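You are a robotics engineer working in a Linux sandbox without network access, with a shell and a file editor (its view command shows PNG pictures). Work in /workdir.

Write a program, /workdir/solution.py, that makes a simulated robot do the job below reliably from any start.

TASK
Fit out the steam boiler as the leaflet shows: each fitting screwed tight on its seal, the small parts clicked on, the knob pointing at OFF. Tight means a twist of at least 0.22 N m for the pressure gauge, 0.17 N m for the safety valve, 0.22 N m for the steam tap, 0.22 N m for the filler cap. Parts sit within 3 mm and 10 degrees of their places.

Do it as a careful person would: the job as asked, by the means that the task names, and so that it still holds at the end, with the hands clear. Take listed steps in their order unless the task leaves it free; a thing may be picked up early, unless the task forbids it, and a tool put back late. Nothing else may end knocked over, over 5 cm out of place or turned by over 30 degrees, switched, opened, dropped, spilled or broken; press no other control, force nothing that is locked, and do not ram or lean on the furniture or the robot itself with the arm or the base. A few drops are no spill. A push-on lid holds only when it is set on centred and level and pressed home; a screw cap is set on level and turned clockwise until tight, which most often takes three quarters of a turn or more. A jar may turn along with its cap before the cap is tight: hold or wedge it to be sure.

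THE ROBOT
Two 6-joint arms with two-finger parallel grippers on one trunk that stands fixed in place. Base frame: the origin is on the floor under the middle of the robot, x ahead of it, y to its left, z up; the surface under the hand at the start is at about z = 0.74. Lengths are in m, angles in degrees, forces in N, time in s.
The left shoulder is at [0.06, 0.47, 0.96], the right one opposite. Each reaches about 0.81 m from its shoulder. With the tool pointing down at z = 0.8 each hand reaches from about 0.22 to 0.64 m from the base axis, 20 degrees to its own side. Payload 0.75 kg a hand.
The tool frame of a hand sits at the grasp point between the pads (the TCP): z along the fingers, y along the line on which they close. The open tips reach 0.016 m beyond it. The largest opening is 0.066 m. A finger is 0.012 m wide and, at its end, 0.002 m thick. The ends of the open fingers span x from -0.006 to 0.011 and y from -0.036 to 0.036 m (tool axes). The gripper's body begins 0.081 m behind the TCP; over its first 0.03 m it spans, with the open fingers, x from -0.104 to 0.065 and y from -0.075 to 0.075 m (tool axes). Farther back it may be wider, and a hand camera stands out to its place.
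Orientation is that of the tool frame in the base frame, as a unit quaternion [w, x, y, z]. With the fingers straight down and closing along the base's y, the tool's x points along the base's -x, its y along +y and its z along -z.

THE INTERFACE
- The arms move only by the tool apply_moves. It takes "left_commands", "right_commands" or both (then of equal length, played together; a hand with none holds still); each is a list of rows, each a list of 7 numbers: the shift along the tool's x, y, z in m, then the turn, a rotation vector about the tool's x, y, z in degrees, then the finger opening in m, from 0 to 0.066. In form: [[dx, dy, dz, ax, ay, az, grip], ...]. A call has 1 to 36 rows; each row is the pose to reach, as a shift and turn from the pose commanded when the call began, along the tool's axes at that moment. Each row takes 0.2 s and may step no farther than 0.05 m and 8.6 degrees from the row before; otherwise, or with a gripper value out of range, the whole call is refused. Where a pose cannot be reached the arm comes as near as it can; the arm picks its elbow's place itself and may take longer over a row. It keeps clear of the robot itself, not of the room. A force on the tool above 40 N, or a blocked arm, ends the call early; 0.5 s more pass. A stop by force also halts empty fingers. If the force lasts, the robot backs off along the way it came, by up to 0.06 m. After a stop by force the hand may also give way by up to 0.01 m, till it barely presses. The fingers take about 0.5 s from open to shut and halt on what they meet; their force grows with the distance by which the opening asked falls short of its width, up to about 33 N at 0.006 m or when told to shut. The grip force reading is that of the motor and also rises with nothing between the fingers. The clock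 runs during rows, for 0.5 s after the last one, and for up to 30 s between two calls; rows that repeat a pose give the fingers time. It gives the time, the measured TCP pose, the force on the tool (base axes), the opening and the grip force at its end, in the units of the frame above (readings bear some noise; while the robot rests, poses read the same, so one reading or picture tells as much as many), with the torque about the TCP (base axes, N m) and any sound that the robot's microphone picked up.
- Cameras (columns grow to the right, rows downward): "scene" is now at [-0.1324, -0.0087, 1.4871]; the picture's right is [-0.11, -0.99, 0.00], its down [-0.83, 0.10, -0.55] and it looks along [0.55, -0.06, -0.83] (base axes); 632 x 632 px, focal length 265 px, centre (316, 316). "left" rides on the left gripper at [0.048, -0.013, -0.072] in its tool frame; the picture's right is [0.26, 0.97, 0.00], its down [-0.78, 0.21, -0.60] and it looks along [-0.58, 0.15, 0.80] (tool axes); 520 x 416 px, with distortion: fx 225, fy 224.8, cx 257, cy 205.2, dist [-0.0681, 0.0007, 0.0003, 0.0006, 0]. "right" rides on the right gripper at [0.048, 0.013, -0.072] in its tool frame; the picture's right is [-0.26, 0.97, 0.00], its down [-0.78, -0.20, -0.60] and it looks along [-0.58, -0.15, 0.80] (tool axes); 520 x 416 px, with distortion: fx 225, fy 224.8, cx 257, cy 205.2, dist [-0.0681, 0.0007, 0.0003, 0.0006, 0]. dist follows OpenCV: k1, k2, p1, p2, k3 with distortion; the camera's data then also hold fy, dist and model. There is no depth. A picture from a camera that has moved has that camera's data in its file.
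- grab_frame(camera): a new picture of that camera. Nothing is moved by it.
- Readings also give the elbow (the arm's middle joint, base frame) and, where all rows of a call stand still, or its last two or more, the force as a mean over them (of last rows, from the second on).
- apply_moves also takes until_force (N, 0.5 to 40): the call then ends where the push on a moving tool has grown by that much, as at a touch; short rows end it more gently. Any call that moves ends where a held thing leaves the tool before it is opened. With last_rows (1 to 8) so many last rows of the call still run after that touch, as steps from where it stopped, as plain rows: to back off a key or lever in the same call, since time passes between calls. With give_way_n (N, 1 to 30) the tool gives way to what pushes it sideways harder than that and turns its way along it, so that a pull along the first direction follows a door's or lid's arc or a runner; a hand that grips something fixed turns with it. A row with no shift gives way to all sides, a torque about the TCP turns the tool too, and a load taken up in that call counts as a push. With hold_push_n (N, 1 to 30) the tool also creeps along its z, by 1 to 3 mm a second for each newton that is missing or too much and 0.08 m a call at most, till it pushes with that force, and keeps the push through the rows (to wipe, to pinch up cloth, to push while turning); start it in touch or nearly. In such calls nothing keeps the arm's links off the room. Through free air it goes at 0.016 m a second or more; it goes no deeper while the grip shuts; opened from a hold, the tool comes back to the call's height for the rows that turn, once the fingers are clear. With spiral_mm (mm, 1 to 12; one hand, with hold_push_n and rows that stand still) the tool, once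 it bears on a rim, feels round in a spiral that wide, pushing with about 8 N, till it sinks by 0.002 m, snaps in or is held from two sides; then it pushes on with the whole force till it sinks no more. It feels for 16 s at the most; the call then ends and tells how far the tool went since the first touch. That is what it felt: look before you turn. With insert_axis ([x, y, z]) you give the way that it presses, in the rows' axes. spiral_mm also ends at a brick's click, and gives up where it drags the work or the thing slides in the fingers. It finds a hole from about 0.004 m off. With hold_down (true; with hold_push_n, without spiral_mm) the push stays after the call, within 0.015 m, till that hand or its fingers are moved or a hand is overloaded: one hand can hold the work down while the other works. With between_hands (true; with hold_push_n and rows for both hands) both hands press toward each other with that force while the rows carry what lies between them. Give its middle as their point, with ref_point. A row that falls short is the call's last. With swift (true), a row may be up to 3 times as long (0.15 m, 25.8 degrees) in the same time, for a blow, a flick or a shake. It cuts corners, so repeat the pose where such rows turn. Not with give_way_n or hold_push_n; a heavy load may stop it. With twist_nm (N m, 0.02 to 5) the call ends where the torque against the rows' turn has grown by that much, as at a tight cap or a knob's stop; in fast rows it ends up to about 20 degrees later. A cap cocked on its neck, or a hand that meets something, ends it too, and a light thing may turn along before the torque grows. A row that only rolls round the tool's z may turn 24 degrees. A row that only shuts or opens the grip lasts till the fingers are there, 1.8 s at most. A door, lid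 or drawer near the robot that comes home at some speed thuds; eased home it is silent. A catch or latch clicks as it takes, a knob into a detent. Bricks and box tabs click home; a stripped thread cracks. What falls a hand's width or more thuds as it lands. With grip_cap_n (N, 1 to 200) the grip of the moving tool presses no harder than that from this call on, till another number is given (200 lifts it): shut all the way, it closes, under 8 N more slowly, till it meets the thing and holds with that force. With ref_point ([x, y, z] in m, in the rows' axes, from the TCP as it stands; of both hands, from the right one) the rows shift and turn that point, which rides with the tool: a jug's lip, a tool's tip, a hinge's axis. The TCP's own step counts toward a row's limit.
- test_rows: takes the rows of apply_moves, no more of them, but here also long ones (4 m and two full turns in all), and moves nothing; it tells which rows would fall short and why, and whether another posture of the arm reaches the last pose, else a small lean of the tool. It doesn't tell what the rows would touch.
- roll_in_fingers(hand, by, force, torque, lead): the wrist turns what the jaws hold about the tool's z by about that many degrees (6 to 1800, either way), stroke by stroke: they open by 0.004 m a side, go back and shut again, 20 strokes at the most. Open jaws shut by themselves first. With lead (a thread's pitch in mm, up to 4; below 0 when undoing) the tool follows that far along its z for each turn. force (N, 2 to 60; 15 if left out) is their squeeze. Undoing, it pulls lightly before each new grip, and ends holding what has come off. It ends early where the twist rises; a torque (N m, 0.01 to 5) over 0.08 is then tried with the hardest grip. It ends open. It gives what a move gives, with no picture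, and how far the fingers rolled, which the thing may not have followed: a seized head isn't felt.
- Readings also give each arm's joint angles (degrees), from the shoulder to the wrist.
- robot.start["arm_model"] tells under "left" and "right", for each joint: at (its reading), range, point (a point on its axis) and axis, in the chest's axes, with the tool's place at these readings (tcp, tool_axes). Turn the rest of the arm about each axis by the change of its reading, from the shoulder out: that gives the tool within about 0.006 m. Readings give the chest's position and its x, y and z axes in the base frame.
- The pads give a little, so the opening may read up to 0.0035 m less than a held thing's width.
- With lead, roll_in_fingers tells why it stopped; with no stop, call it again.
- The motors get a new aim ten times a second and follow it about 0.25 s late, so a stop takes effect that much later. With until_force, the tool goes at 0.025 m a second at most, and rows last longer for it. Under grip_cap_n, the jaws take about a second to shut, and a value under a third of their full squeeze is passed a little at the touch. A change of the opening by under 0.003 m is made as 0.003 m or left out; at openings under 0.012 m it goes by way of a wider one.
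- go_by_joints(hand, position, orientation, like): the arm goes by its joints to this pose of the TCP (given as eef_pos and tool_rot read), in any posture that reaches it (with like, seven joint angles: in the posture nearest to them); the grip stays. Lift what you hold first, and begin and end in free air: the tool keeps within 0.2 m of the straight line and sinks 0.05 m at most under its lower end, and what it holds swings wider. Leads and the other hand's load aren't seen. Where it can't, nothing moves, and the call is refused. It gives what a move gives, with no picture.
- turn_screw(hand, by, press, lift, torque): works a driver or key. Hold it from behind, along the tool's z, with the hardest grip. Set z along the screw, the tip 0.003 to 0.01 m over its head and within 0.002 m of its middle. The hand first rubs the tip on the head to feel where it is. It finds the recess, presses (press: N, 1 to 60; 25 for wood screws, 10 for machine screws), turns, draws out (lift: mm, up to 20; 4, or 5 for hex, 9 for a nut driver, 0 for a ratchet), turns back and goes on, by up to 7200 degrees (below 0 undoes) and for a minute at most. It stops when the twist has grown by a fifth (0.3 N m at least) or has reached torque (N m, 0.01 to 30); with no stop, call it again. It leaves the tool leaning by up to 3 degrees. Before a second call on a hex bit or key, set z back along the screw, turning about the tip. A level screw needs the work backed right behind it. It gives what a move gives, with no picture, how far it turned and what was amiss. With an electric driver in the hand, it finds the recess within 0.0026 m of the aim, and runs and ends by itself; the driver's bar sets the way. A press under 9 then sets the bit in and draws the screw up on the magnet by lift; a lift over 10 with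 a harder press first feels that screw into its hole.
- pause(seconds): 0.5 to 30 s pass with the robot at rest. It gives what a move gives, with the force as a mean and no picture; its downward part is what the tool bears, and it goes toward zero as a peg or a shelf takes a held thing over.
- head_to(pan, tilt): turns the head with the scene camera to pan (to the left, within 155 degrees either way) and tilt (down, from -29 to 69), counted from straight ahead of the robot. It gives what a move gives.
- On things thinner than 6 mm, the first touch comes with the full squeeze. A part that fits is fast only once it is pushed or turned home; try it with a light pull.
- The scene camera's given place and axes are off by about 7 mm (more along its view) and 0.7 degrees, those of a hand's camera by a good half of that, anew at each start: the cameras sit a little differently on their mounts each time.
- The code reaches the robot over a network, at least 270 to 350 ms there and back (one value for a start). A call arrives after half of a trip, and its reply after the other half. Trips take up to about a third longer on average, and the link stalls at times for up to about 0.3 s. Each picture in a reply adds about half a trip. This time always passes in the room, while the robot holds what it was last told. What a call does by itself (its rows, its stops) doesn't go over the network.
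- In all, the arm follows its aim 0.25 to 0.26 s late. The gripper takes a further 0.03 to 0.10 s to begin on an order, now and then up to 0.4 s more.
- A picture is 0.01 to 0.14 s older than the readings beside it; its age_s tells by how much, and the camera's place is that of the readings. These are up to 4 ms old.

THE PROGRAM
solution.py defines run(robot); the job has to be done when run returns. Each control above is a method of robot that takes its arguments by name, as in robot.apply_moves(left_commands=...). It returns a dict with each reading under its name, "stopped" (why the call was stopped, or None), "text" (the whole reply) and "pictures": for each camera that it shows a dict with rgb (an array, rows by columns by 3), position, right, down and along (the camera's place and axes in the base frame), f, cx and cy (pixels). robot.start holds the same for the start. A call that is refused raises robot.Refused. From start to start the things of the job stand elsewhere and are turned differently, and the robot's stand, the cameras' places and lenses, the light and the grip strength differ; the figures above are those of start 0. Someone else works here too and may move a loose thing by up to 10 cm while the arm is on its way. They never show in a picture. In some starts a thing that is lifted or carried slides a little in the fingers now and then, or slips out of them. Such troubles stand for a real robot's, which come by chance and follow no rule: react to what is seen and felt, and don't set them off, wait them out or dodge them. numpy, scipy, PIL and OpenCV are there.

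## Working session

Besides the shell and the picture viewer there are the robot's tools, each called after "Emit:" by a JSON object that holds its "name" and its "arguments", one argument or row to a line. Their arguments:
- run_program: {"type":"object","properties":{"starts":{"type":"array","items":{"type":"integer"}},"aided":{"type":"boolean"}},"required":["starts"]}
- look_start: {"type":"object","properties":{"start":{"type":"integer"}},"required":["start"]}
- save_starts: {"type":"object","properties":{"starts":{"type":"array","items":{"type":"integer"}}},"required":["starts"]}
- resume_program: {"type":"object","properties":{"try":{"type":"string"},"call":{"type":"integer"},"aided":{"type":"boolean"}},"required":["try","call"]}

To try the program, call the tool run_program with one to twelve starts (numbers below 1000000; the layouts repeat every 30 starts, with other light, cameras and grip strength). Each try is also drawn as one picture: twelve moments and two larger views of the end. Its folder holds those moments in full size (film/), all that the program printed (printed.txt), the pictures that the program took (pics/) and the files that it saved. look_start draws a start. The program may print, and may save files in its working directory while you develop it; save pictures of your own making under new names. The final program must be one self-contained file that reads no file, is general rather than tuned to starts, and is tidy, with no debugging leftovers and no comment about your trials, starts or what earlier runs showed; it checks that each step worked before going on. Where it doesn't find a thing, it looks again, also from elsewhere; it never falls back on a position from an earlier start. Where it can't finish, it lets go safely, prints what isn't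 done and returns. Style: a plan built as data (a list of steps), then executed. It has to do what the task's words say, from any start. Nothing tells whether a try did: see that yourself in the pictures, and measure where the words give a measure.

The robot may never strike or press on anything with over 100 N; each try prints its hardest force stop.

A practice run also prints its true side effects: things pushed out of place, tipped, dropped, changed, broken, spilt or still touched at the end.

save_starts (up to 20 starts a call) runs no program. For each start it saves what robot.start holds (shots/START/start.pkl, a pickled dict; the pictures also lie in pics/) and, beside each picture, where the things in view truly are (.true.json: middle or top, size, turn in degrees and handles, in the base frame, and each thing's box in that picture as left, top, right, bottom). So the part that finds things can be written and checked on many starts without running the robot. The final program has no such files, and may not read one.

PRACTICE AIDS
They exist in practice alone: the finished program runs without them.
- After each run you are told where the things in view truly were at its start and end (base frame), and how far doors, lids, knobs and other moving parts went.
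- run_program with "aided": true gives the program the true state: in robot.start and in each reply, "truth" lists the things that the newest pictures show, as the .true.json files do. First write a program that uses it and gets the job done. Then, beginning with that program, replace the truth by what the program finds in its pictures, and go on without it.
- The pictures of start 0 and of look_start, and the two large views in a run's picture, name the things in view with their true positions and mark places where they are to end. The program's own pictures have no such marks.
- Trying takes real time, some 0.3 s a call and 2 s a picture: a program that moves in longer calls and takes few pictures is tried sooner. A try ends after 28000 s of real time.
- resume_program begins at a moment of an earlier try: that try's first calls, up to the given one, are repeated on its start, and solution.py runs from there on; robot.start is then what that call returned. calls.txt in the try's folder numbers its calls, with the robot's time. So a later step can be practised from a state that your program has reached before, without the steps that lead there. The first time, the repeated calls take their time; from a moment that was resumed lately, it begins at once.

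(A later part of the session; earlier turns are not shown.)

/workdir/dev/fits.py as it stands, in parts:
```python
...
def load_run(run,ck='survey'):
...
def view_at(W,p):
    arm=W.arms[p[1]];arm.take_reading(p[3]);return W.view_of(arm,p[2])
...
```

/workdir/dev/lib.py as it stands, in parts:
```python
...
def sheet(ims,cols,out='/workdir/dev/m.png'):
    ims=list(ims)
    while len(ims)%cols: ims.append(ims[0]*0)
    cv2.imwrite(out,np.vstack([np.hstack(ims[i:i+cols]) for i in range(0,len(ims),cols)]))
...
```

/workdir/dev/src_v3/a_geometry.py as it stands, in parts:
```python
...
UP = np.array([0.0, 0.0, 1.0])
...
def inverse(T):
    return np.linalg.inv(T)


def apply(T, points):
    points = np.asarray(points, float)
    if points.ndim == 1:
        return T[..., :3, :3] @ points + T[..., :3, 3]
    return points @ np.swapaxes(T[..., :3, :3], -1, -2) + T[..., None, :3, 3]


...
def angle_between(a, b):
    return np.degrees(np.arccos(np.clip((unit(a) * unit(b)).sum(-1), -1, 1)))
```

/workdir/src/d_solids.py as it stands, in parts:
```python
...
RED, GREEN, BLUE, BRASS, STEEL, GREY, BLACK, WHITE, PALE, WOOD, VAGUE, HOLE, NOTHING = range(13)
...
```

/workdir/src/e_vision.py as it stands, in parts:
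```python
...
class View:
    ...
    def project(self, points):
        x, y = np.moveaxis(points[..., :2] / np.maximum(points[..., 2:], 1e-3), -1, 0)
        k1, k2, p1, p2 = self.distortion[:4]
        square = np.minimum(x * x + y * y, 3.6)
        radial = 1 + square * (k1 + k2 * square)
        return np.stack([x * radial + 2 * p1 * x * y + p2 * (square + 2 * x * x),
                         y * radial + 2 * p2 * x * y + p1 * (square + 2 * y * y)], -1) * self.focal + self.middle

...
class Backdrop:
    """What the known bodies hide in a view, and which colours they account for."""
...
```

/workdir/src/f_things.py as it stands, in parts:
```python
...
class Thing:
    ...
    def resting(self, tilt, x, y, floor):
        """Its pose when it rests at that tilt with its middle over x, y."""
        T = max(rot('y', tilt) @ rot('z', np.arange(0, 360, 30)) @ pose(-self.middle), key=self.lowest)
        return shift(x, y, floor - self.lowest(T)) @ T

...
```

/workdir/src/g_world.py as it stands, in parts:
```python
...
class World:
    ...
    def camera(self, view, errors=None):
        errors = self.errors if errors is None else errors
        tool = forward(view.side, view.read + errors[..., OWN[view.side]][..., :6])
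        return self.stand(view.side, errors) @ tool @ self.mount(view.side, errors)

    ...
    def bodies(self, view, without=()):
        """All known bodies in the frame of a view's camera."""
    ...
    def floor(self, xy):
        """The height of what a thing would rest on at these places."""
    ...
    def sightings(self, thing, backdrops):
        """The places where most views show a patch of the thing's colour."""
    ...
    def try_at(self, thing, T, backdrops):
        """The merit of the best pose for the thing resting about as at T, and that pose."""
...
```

```bash
cd /workdir && cat > dev/t58.py <<'E'
exec(open('/workdir/dev/fits.py').read().split("if __name__")[0])
W,L,P,calls=load_run('068_start38')
th=W.things['pressure gauge'];th.T=None
ps=[p for p in P if 56<calls[p[0]]<67 and p[1]!='scene']
views=[view_at(W,p) for p in ps];print(len(views))
c=np.array([.58,-.201,.785])
ims=[]
for v in views:
    uv=v.project(apply(inverse(W.camera(v)),c))
    M=np.array([[2.,0,150-2*uv[0]],[0,2,150-2*uv[1]]])
    ims+=[cv2.warpAffine(v.rgb[:,:,::-1].copy(),M,(300,300)),cv2.warpAffine(np.dstack([v.maps[PALE]]*3),M,(300,300))]
sheet(ims,4,'/tmp/m.png')
bs=[Backdrop(v,W.bodies(v)) for v in views]
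for tilt in th.tilts:
    for xy in list(W.sightings(th,bs))+[c[:2]]:
        m,T=W.try_at(th,th.resting(tilt,*xy,W.floor(xy)),bs);print(tilt,xy,'%.2f'%m,None if T is None else (apply(T,th.shape.centre).round(3),angle_between(T[:3,2],UP).round()))
E
python3 dev/t58.py
```

```text
4
0 [ 0.51 -0.16] 0.00 None
0 [0.41 0.06] 0.00 None
0 [0.51 0.07] 0.00 None
0 [ 0.63 -0.32] 0.10 (array([ 0.62, -0.31,  0.76]), np.float64(0.0))
0 [ 0.58 -0.2 ] 0.00 None
63 [ 0.51 -0.16] 0.00 None
63 [0.41 0.06] 0.00 None
63 [0.51 0.07] 0.00 None
63 [ 0.63 -0.32] 0.13 (array([ 0.64, -0.33,  0.76]), np.float64(64.0))
63 [ 0.58 -0.2 ] 0.20 (array([ 0.59, -0.19,  0.76]), np.float64(63.0))
180 [ 0.51 -0.16] 0.00 None
180 [0.41 0.06] 0.00 None
180 [0.51 0.07] 0.00 None
180 [ 0.63 -0.32] 0.00 None
180 [ 0.58 -0.2 ] 0.42 (array([ 0.58, -0.21,  0.76]), np.float64(180.0))
```

View /tmp/m.png

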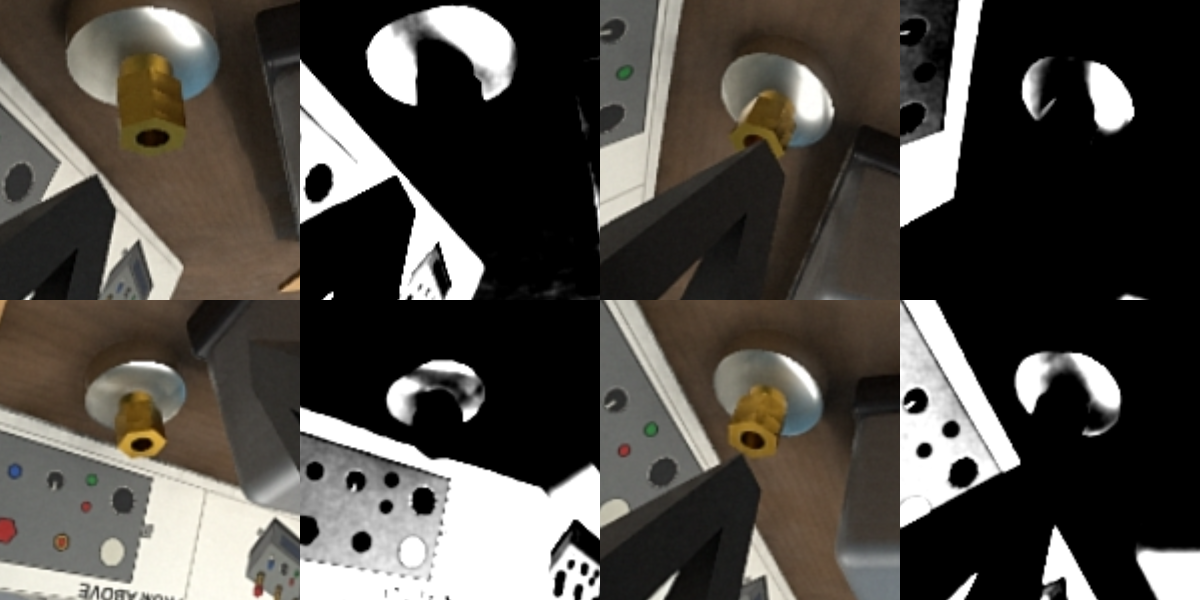

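```bash
cd /workdir && wc -l src/*.py && cat src/a_geometry.py src/b_arm.py src/c_space.py
```

```text
   108 src/a_geometry.py
   244 src/b_arm.py
   132 src/c_space.py
   131 src/d_solids.py
   211 src/e_vision.py
   178 src/f_things.py
   329 src/g_world.py
   105 src/h_moves.py
   105 src/i_grasps.py
   192 src/j_hands.py
   205 src/k_mates.py
    23 src/l_plan.py
  1963 total
import re
from collections import namedtuple
from functools import cached_property

import cv2
import numpy as np
from scipy.spatial import ConvexHull
from scipy.spatial.transform import Rotation

# ---------------------------------------------------------------------------- rigid geometry
# Poses are 4x4 matrices, lengths are in metres and angles in degrees.

MM = 0.001
UP = np.array([0.0, 0.0, 1.0])
norm = np.linalg.norm


def unit(v):
    return np.asarray(v, float) / np.maximum(norm(v, axis=-1, keepdims=True), 1e-12)


def ramp(value, low, high):
    return np.clip((value - low) / (high - low), 0, 1)


def turn(vector):
    return Rotation.from_rotvec(np.radians(vector)).as_matrix()


def turn_of(R):
    return Rotation.from_matrix(R).as_rotvec(degrees=True)


def pose(p=(0, 0, 0), R=None):
    T = np.eye(4)
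    T[:3, 3] = p
    if R is not None:
        T[:3, :3] = R
    return T


def identities(shape):
    return np.tile(np.eye(4), shape + (1, 1))


def rot(axis, angle):
    """The turn about the axis 'x', 'y' or 'z'; an array of angles gives an array of poses."""
    i, j = {'x': (1, 2), 'y': (2, 0), 'z': (0, 1)}[axis]
    T = identities(np.shape(angle))
    T[..., i, i] = T[..., j, j] = np.cos(np.radians(angle))
    T[..., j, i] = np.sin(np.radians(angle))
    T[..., i, j] = -T[..., j, i]
    return T


def shift(x=0.0, y=0.0, z=0.0):
    T = identities(np.broadcast(x, y, z).shape)
    T[..., 0, 3], T[..., 1, 3], T[..., 2, 3] = x, y, z
    return T


def above(T, height):
    return shift(z=height) @ T


def inverse(T):
    return np.linalg.inv(T)


def apply(T, points):
    points = np.asarray(points, float)
    if points.ndim == 1:
        return T[..., :3, :3] @ points + T[..., :3, 3]
    return points @ np.swapaxes(T[..., :3, :3], -1, -2) + T[..., None, :3, 3]


def nudge(T, x, centre=None):
    """T shifted by x[:3] and turned by x[3:] about a centre, all in the outer frame."""
    x = np.asarray(x, float)
    centre = T[:3, 3] if centre is None else centre
    move = identities(x.shape[:-1])
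    move[..., :3, :3] = turn(x[..., 3:6])
    move[..., :3, 3] = centre + x[..., :3] - move[..., :3, :3] @ centre
    return move @ T


def gap(A, B):
    """The nudge that takes pose B to pose A."""
    return np.r_[A[:3, 3] - B[:3, 3], turn_of(A[:3, :3] @ B[:3, :3].T)]


def between(A, B, step=0.006, swing=3.0):
    """Poses along the straight way from A to B, both included."""
    x = gap(B, A)
    count = int(max(norm(x[:3]) / step, norm(x[3:]) / swing)) + 2
    return nudge(A, np.linspace(0, 1, count)[:, None] * x)


def wrap(angle, period=360.0):
    return (angle + period / 2) % period - period / 2


def heading(v):
    return np.degrees(np.arctan2(v[..., 1], v[..., 0]))


def angle_between(a, b):
    return np.degrees(np.arccos(np.clip((unit(a) * unit(b)).sum(-1), -1, 1)))


# ---------------------------------------------------------------------------- the arms
# Joints: waist, shoulder, elbow, forearm roll, wrist pitch, wrist roll.

SIDES = ('left', 'right')
SIGN = {'left': 1, 'right': -1}
SHOULDER = {side: np.array([0.06, 0.47 * SIGN[side], 0.96]) for side in SIDES}
UPPER_ARM, CRANK, FOREARM, HAND = np.hypot(0.3, 0.06), np.degrees(np.arctan2(0.06, 0.3)), 0.3, 0.2
LOWEST = np.array([-110, -70, 34, -160, 15, -168.0])
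HIGHEST = np.array([110, 64, 165, 160, 119, 168.0])
STIFFNESS = np.array([120, 200, 400, 58, 200, 20.0])  # N m per radian
WIDE = 0.066
TIP = np.array([0.0043, 0.0, 0.016])


class Trouble(Exception):
    """A step went otherwise than planned."""


def forward(side, q):
    """The tool pose at joint angles q."""
    q = np.moveaxis(np.asarray(q, float), -1, 0)
    return (shift(*SHOULDER[side]) @ rot('z', q[0]) @ rot('y', q[1]) @ shift(0.06, 0, 0.3) @ rot('y', q[2])
            @ shift(z=FOREARM) @ rot('z', q[3]) @ rot('y', q[4]) @ rot('z', q[5]) @ shift(z=HAND))


def solve(side, T):
    """The joint angles for tool pose T, with the elbow up and the wrist bent down."""
    wrist = T[..., :3, 3] - HAND * T[..., :3, 2] - SHOULDER[side]
    cosine = ((wrist ** 2).sum(-1) - UPPER_ARM ** 2 - FOREARM ** 2) / (2 * UPPER_ARM * FOREARM)
    bend = np.arccos(np.clip(cosine, -1, 1))
    pitch = np.arctan2(norm(wrist[..., :2], axis=-1), wrist[..., 2]) \
        - np.arctan2(FOREARM * np.sin(bend), UPPER_ARM + FOREARM * np.cos(bend))
    waist, shoulder, elbow = heading(wrist), np.degrees(pitch) - CRANK, np.degrees(bend) + CRANK
    M = rot('y', -shoulder - elbow) @ rot('z', -waist) @ T
    return np.stack([waist, shoulder, elbow, heading(M[..., :2, 2]), angle_between(M[..., :3, 2], UP),
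                     heading(M[..., 2, :2] * [-1, 1])], -1)


def slack(q):
    """Degrees left to the nearest working limit of a joint; negative beyond one."""
    return np.minimum(q - LOWEST, HIGHEST - q).min(-1)


def jacobian(side, q, point):
    """How a point on the tool shifts, and the tool turns, for a degree of each joint."""
    T = forward(side, np.vstack([q, q + 0.01 * np.eye(6)])) @ pose(point)
    return np.stack([gap(moved, T[0]) * 100 for moved in T[1:]], 1)


def nominal_mount(side):
    s = SIGN[side]
    axes = np.array([[0.2572 * s, 0.9663, 0], [-0.7755, 0.2064 * s, -0.5966], [-0.5765, 0.1534 * s, 0.8026]])
    return pose([0.048, -0.013 * s, -0.072], Rotation.from_matrix(axes.T).as_matrix())


def servo_model(q):
    """How far each joint sags from its aim, and how far friction makes it trail."""
    _, shoulder, elbow, roll, pitch, _ = np.moveaxis(np.radians(q), -1, 0)
    sine, cosine = np.sin(shoulder + elbow), np.cos(shoulder + elbow)
    upper, fore, one = 0.06 * np.cos(shoulder) + 0.3 * np.sin(shoulder), 0.3 * sine, np.ones(np.shape(roll))
    hand = HAND * (sine * np.cos(pitch) + cosine * np.sin(pitch) * np.cos(roll))
    sag = [0 * one, 0.03 + 3.83 * upper + 2.31 * fore + 1.71 * hand, -0.35 + 2.43 * fore + 0.19 * hand,
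           -2.7 * HAND * sine * np.sin(pitch) * np.sin(roll), 1.2 * hand, 0 * one]
    friction = [0.12 * one, 0.5 + 1.46 * upper + 1.36 * fore + 0.51 * hand, 0.05 + 1.68 * fore - 1.92 * hand,
                0.2 * one, 0.3 * one, 0.25 * one]
    return np.stack(sag, -1), np.stack(friction, -1)


class Arm:
    """One arm: what it was told, what it reads, and where it truly is."""

    def __init__(self, robot, side):
        self.robot, self.side = robot, side
        self.offset = np.zeros(6)
        self.mount, self.stand = nominal_mount(side), np.eye(4)
        self.aim, self.in_step = None, False
        self.lean = np.zeros(6)
        self.grip = self.spread = WIDE
        self.held = self.grasp = self.in_hand = None
        self.clicks = 0
        self.take_reading(robot.start)

    def take_reading(self, reply):
        w, x, y, z = reply[self.side + '_tool_rot']
        read = pose(reply[self.side + '_eef_pos'], Rotation.from_quat([x, y, z, w]).as_matrix())
        self.read = solve(self.side, read)
        self.width = reply[self.side + '_gripper_width']
        self.force = np.array(reply[self.side + '_contact_force'])
        self.stop, self.reply = reply['stopped'] or '', reply
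        self.clicks += bool(re.search('heard.*(snap|click)', reply['text']))

    def call(self, control, **arguments):
        try:
            self.take_reading(getattr(self.robot, control)(**arguments))
        except self.robot.Refused as refusal:
            raise Trouble(f'the {self.side} arm refused a move: {refusal}') from refusal

    @property
    def cradling(self):
        return self.held is not None and self.grasp.hold.loose

    @property
    def q(self):
        return self.read + self.offset

    @property
    def tool(self):
        return self.tool_at(self.q)

    def tool_at(self, q):
        return self.stand @ forward(self.side, q)

    def joints_for(self, T):
        return solve(self.side, inverse(self.stand) @ T)

    def jump(self, q):
        """Goes by the joints through free air, which also makes the commanded pose known."""
        aim = q - self.offset - servo_model(q)[0]
        T = forward(self.side, aim)
        x, y, z, w = Rotation.from_matrix(T[:3, :3]).as_quat()
        like = np.insert(aim * [-SIGN[self.side], 1, 1, -SIGN[self.side], 1, -SIGN[self.side]], 2, 0)
        self.call('go_by_joints', hand=self.side, position=T[:3, 3].tolist(), orientation=[w, x, y, z],
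                  like=like.tolist())
        self.aim, self.in_step, self.lean = aim, True, np.zeros(6)

    def command(self, aims, pace=1.0, wait=0, **options):
        """Plays a path of commanded joint angles; pace is the share of the top speed."""
        aims = np.vstack([self.aim, aims])
        T = forward(self.side, aims)
        swing = Rotation.from_matrix(np.swapaxes(T[:-1, :3, :3], 1, 2) @ T[1:, :3, :3]).magnitude()
        lengths = np.maximum.reduce([norm(np.diff(T[:, :3, 3], axis=0), axis=1) / 0.042, np.degrees(swing) / 7.6,
                                     np.abs(np.diff(aims, axis=0)).max(1) / 10]) / pace
        clock = np.r_[0, np.cumsum(lengths + 1e-9)]
        ticks = np.linspace(0, clock[-1], int(clock[-1]) + 2)[1:]
        aims = np.stack([np.interp(ticks, clock, joint) for joint in aims.T], 1)
        aims = np.vstack([aims, np.tile(aims[-1], (wait, 1))])
        while len(aims):
            steps = inverse(forward(self.side, self.aim)) @ forward(self.side, aims[:36])
            turns = turn_of(steps[:, :3, :3])
            count = 1 + int(np.cumprod(norm(np.diff(turns, axis=0), axis=1) < 8.5).sum())
            rows = np.c_[steps[:, :3, 3], turns, np.full(len(steps), self.grip)][:count]
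            lead = self.aim - self.read
            self.call('apply_moves', **{self.side + '_commands': rows.tolist()}, **options)
            if self.cradling and 'left the tool' in self.stop:  # a cradled ring rattles between the pads
                row = re.search(r'row (\d+)', self.stop)
                aims, lean = aims[min(int(row[1]) if row else count, len(aims) - 1):], self.lean
                self.jump(self.q)
                self.lean = lean
            elif self.stop or 'out of reach' in self.reply['text']:
                self.aim = self.read + (-servo_model(self.q)[0] if self.stop else np.clip(lead, -2, 2))
                self.in_step = False
                return False
            else:
                self.aim, aims = aims[count - 1], aims[count:]
        return True

    def insist(self, went):
        if not went:
            raise Trouble(f'the {self.side} arm was stopped: {self.stop or "out of reach"}')

    def follow(self, path, **options):
        """Leads the joints along a path of true angles, allowing for their sag and friction."""
        path = np.vstack([self.q, path])
        leans = [self.lean]
        for step in np.diff(path, axis=0):
            leans.append(np.clip(leans[-1] + step / 0.2, -1, 1))
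        path, leans = np.insert(path, 1, path[0], 0), np.insert(leans, 1, leans[1], 0)
        sag, friction = servo_model(path)
        aims = path - self.offset - sag + 0.85 * friction * leans
        aims += (self.aim - aims[0]) * np.exp(-norm(path - path[0], axis=1, keepdims=True) / 40)
        self.lean = leans[-1]
        return self.command(aims[1:], **options)

    def slide(self, T, **options):
        """Moves the tool along a straight line."""
        path = self.joints_for(between(self.tool, T)[1:])
        if slack(path).min() < -5:
            raise Trouble('the arm cannot reach that far')
        return self.follow(path, **options)

    def bear(self, T, point, force):
        """Aims at T, and beyond it by as much as makes a point on the tool push straight down with this force."""
        q = self.joints_for(T)
        sag, friction = servo_model(q)
        torques = np.degrees(jacobian(self.side, self.q, point)[:3]).T @ (-UP * force)
        lead = np.degrees(torques / STIFFNESS) + 0.85 * friction * np.eye(6)[1]
        return self.command([q - self.offset - sag + lead], pace=0.15)

    def relax(self):
        """Makes the arm carry just its own weight where it is."""
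        self.lean = np.zeros(6)
        self.command([self.read - servo_model(self.q)[0]], pace=0.3)

    def step_down(self, error, drop, point):
        """Sinks by a small step, which keeps the sticking shoulder sliding one way, and takes out most of
        what a point on the tool is off sideways."""
        aim = self.tool_at(self.aim)
        step = error * [0.6, 0.6, 0, 0.4, 0.4, 0.4] - drop * np.eye(6)[2]
        aim = self.joints_for(nudge(aim, step, apply(aim, point)))
        if drop > 0 and aim[1] > self.aim[1]:
            sag, friction = servo_model(self.q)
            aim[1] += max(0, (self.read - sag + 0.85 * friction - self.aim)[1])
            self.lean[1] = 1
        self.insist(self.command([aim]))

    def error(self, T, point):
        return gap(T @ pose(point), self.tool @ pose(point))

    def home_in(self, T, point, across=0.6 * MM, tries=10):
        """Comes down on T till a point on the tool is no farther off sideways than that."""
        heights = []
        for _ in range(tries):
            error = self.error(T, point)
            heights.append(-error[2])
            if heights[-1] < MM and norm(error[:2]) < across:
                return True
            if heights[-1] > 3 * MM and len(heights) > 3 and heights[-4] - heights[-1] < 1.2 * MM:
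                raise Trouble(f'something is in the way of the {self.side} hand')
            self.step_down(error, np.clip(-0.65 * error[2], 0, (6 if error[2] < -0.012 else 3.5) * MM), point)
        return False

    def sink(self, T, point, patience=3):
        """Sinks toward T till it is there or bears lightly on something; returns the height left."""
        heights = [-self.error(T, point)[2]]
        while heights[-1] > 0.5 * MM and (len(heights) <= patience or heights[-1 - patience] - heights[-1] > 1.5 * MM):
            self.step_down(self.error(T, point), 2.5 * MM, point)
            heights.append(-self.error(T, point)[2])
        return heights[-1]

    def push(self, T, point, hardest=27):
        """Pushes down ever harder, till there is a click or it bears firmly at T; returns the height left."""
        force, clicks = 3, self.clicks
        left = self.sink(T, point)
        while force <= hardest and self.clicks == clicks:
            went = self.bear(above(T, left - 0.002), point, force)
            before, left = left, -self.error(T, point)[2]
            self.report_press(force, T, point)
            if not went or left < -2.5 * MM or left < 0.7 * MM and before - left < 0.3 * MM and force >= 21:
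                break
            force += 3 * (before - left < 2.5 * MM)
        self.relax()
        return left


# ---------------------------------------------------------------------------- free space

TABLE = 0.74


class Bulk:
    """A box or an upright cylinder in its own frame, for keeping clear of."""

    def __init__(self, T, half, round_=False):
        self.T, self.half, self.round = T, np.asarray(half, float), round_
        self.back, self.radius = inverse(T), norm(half)

    def moved(self, T):
        return Bulk(T @ self.T, self.half, self.round)

    def distance(self, points):
        d = np.abs(points @ self.back[:3, :3].T + self.back[:3, 3])
        if self.round:
            d = np.stack([np.hypot(d[..., 0], d[..., 1]), d[..., 2]], -1)
        d -= self.half[-d.shape[-1]:]
        return norm(np.maximum(d, 0), axis=-1) + np.minimum(d.max(-1), 0)

    def surface(self):
        """Points spread over the outside."""
        heights = np.linspace(-1, 1, int(self.half[2] / 0.006) + 2)
        angles = np.radians(np.arange(0, 360, 30))
        ring = np.c_[np.cos(angles), np.sin(angles)] if self.round else \
            np.array([(1, 1), (1, -1), (-1, 1), (-1, -1)])
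        return apply(self.T, np.array([[x, y, z] for z in heights for x, y in ring]) * self.half)


def post(radius, low, high, at=(0, 0)):
    """A cylinder from sizes in mm."""
    return Bulk(shift(at[0] * MM, at[1] * MM, (low + high) / 2 * MM),
                np.array([radius, radius, (high - low) / 2]) * MM, True)


def slab(x, y, z):
    """A box from its spans in mm."""
    spans = np.array([x, y, z]) * MM
    return Bulk(pose(spans.mean(1)), np.diff(spans)[:, 0] / 2)


def finger_section(z):
    """The spans of a finger at z along the tool: across it, and outward from the half opening (mm)."""
    return [np.interp(z, [-55, 16], ends) for ends in ((-26.4, -0.65), (23.35, 9.17), (7.13, 0), (32.9, 1.93))]


def gripper_balls():
    """Balls (x, y, z, radius in mm) that cover one finger, and those that cover the rest of the hand."""
    finger = []
    for z in (16, 11, 5, -2, -10, -19, -29, -40, -52, -66):
        low, high, inner, outer = finger_section(z)
        high = 29 if z < -45 else high
        finger += [(x, y, z, (16 - z) * 0.04) for x in np.linspace(low, high, 3)
                   for y in ((inner, outer) if z > -15 else (inner, (inner + outer) / 2, outer))]
    body = [(x, y, -97, 19) for x in (-16, 16) for y in np.linspace(-62, 62, 7)]
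    body += [(55, y, -88, 18) for y in (-14, 14)] + [(38, 0, -97, 16)]
    body += [(x, y, z, 14) for x, z in ((-96, -110), (-78, -119), (-50, -118)) for y in (-10, 10)]
    body += [(x, y, z, 5) for x, z in ((-100, -96), (-83, -104), (-65, -112), (-109, -116)) for y in (-20, -7, 7, 20)]
    body += [(0, 0, z, 48) for z in (-145, -180, -215)]
    return np.array(finger) * MM, np.array(body) * MM


FINGER_BALLS, BODY_BALLS = gripper_balls()


def hand_balls(width):
    finger = FINGER_BALLS + [0, width / 2, 0, 0]
    return np.vstack([finger, finger * [1, -1, 1, 1], BODY_BALLS])


def clearance(tools, balls, bulks, enough=0.03):
    """For each tool pose, the least gap between the balls that ride on it and the table or a bulk."""
    tools = tools.reshape(-1, 4, 4)
    points = apply(tools, balls[:, :3])
    points[..., 2] += 2.5 * MM * (balls[:, 2] > 0.004)  # fingertips may come right down on what is below them
    gaps = np.minimum((points[..., 2] - TABLE - balls[:, 3]).min(1), enough)
    coarse = apply(tools, np.array([(0, 0, -0.02), (0, 0, -0.13)]))
    reach = [np.max((norm(balls[:, :3] - (0, 0, z), axis=1) + balls[:, 3])[part], initial=0) + enough
             for z, part in ((-0.02, balls[:, 2] > -0.06), (-0.13, balls[:, 2] <= -0.06))]
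    for bulk in bulks:
        near = (bulk.distance(coarse) < reach).any(1) & (gaps > -0.004)
        if near.any():
            gaps[near] = np.minimum(gaps[near], (bulk.distance(points[near]) - balls[:, 3]).min(1))
    return gaps


def joint_line(a, b):
    count = int(np.max(np.abs(b - a) * [1, 1, 0.8, 0.3, 0.35, 0.2]) / 1.5) + 2
    return np.linspace(a, b, count)


def lifted(arm, q, height):
    """The joint angles that put the tool that much higher, and nearer to the shoulder if need be."""
    T = arm.tool_at(q)
    inward = unit((SHOULDER[arm.side] - T[:3, 3]) * [1, 1, 0])
    options = arm.joints_for(np.array([pose(UP * height + inward * d) @ T for d in np.arange(0, 0.16, 0.005)]))
    return next((option for option in options if slack(option) > -4), q)


def route(arm, start, goal, balls, bulks, margin=0.025):
    """A joint path that keeps a margin, less only where it leaves its start and nears its goal."""
    ends = arm.tool_at(np.array([start, goal]))
    end_gaps = clearance(ends, balls, bulks)

    def line_is_free(a, b):
        T = arm.tool_at(joint_line(a, b))
        wanted = [gap_ - 0.002 + 0.2 * norm(T[:, :3, 3] - end[:3, 3], axis=1) for gap_, end in zip(end_gaps, ends)]
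        return np.all(clearance(T, balls, bulks) >= np.minimum(margin, np.minimum(*wanted)))

    heights = (0, 0.04, 0.08, 0.13, 0.19, 0.26)
    leaving, nearing = ([q if h == 0 else lifted(arm, q, h) for h in heights] for q in (start, goal))
    ways = [[start, leaving[i], nearing[j], goal] for i in range(6) for j in range(6)]
    ways.sort(key=lambda way: sum(len(joint_line(a, b)) for a, b in zip(way, way[1:])))
    rng = np.random.default_rng(0)
    for _ in range(40):
        via = (start + goal) / 2 + rng.normal(size=6) * [20, 12, 15, 20, 15, 20] + [0, -25, 10, 0, 0, 0]
        ways.append([start, leaving[rng.integers(4)], np.clip(via, LOWEST, HIGHEST), nearing[rng.integers(4)], goal])
    checked = {}
    for way in ways:
        for a, b in zip(way, way[1:]):
            key = a.tobytes() + b.tobytes()
            if key not in checked:
                checked[key] = line_is_free(a, b)
            if not checked[key]:
                break
        else:
            return np.vstack([start] + [joint_line(a, b)[1:] for a, b in zip(way, way[1:])])
    return None
```

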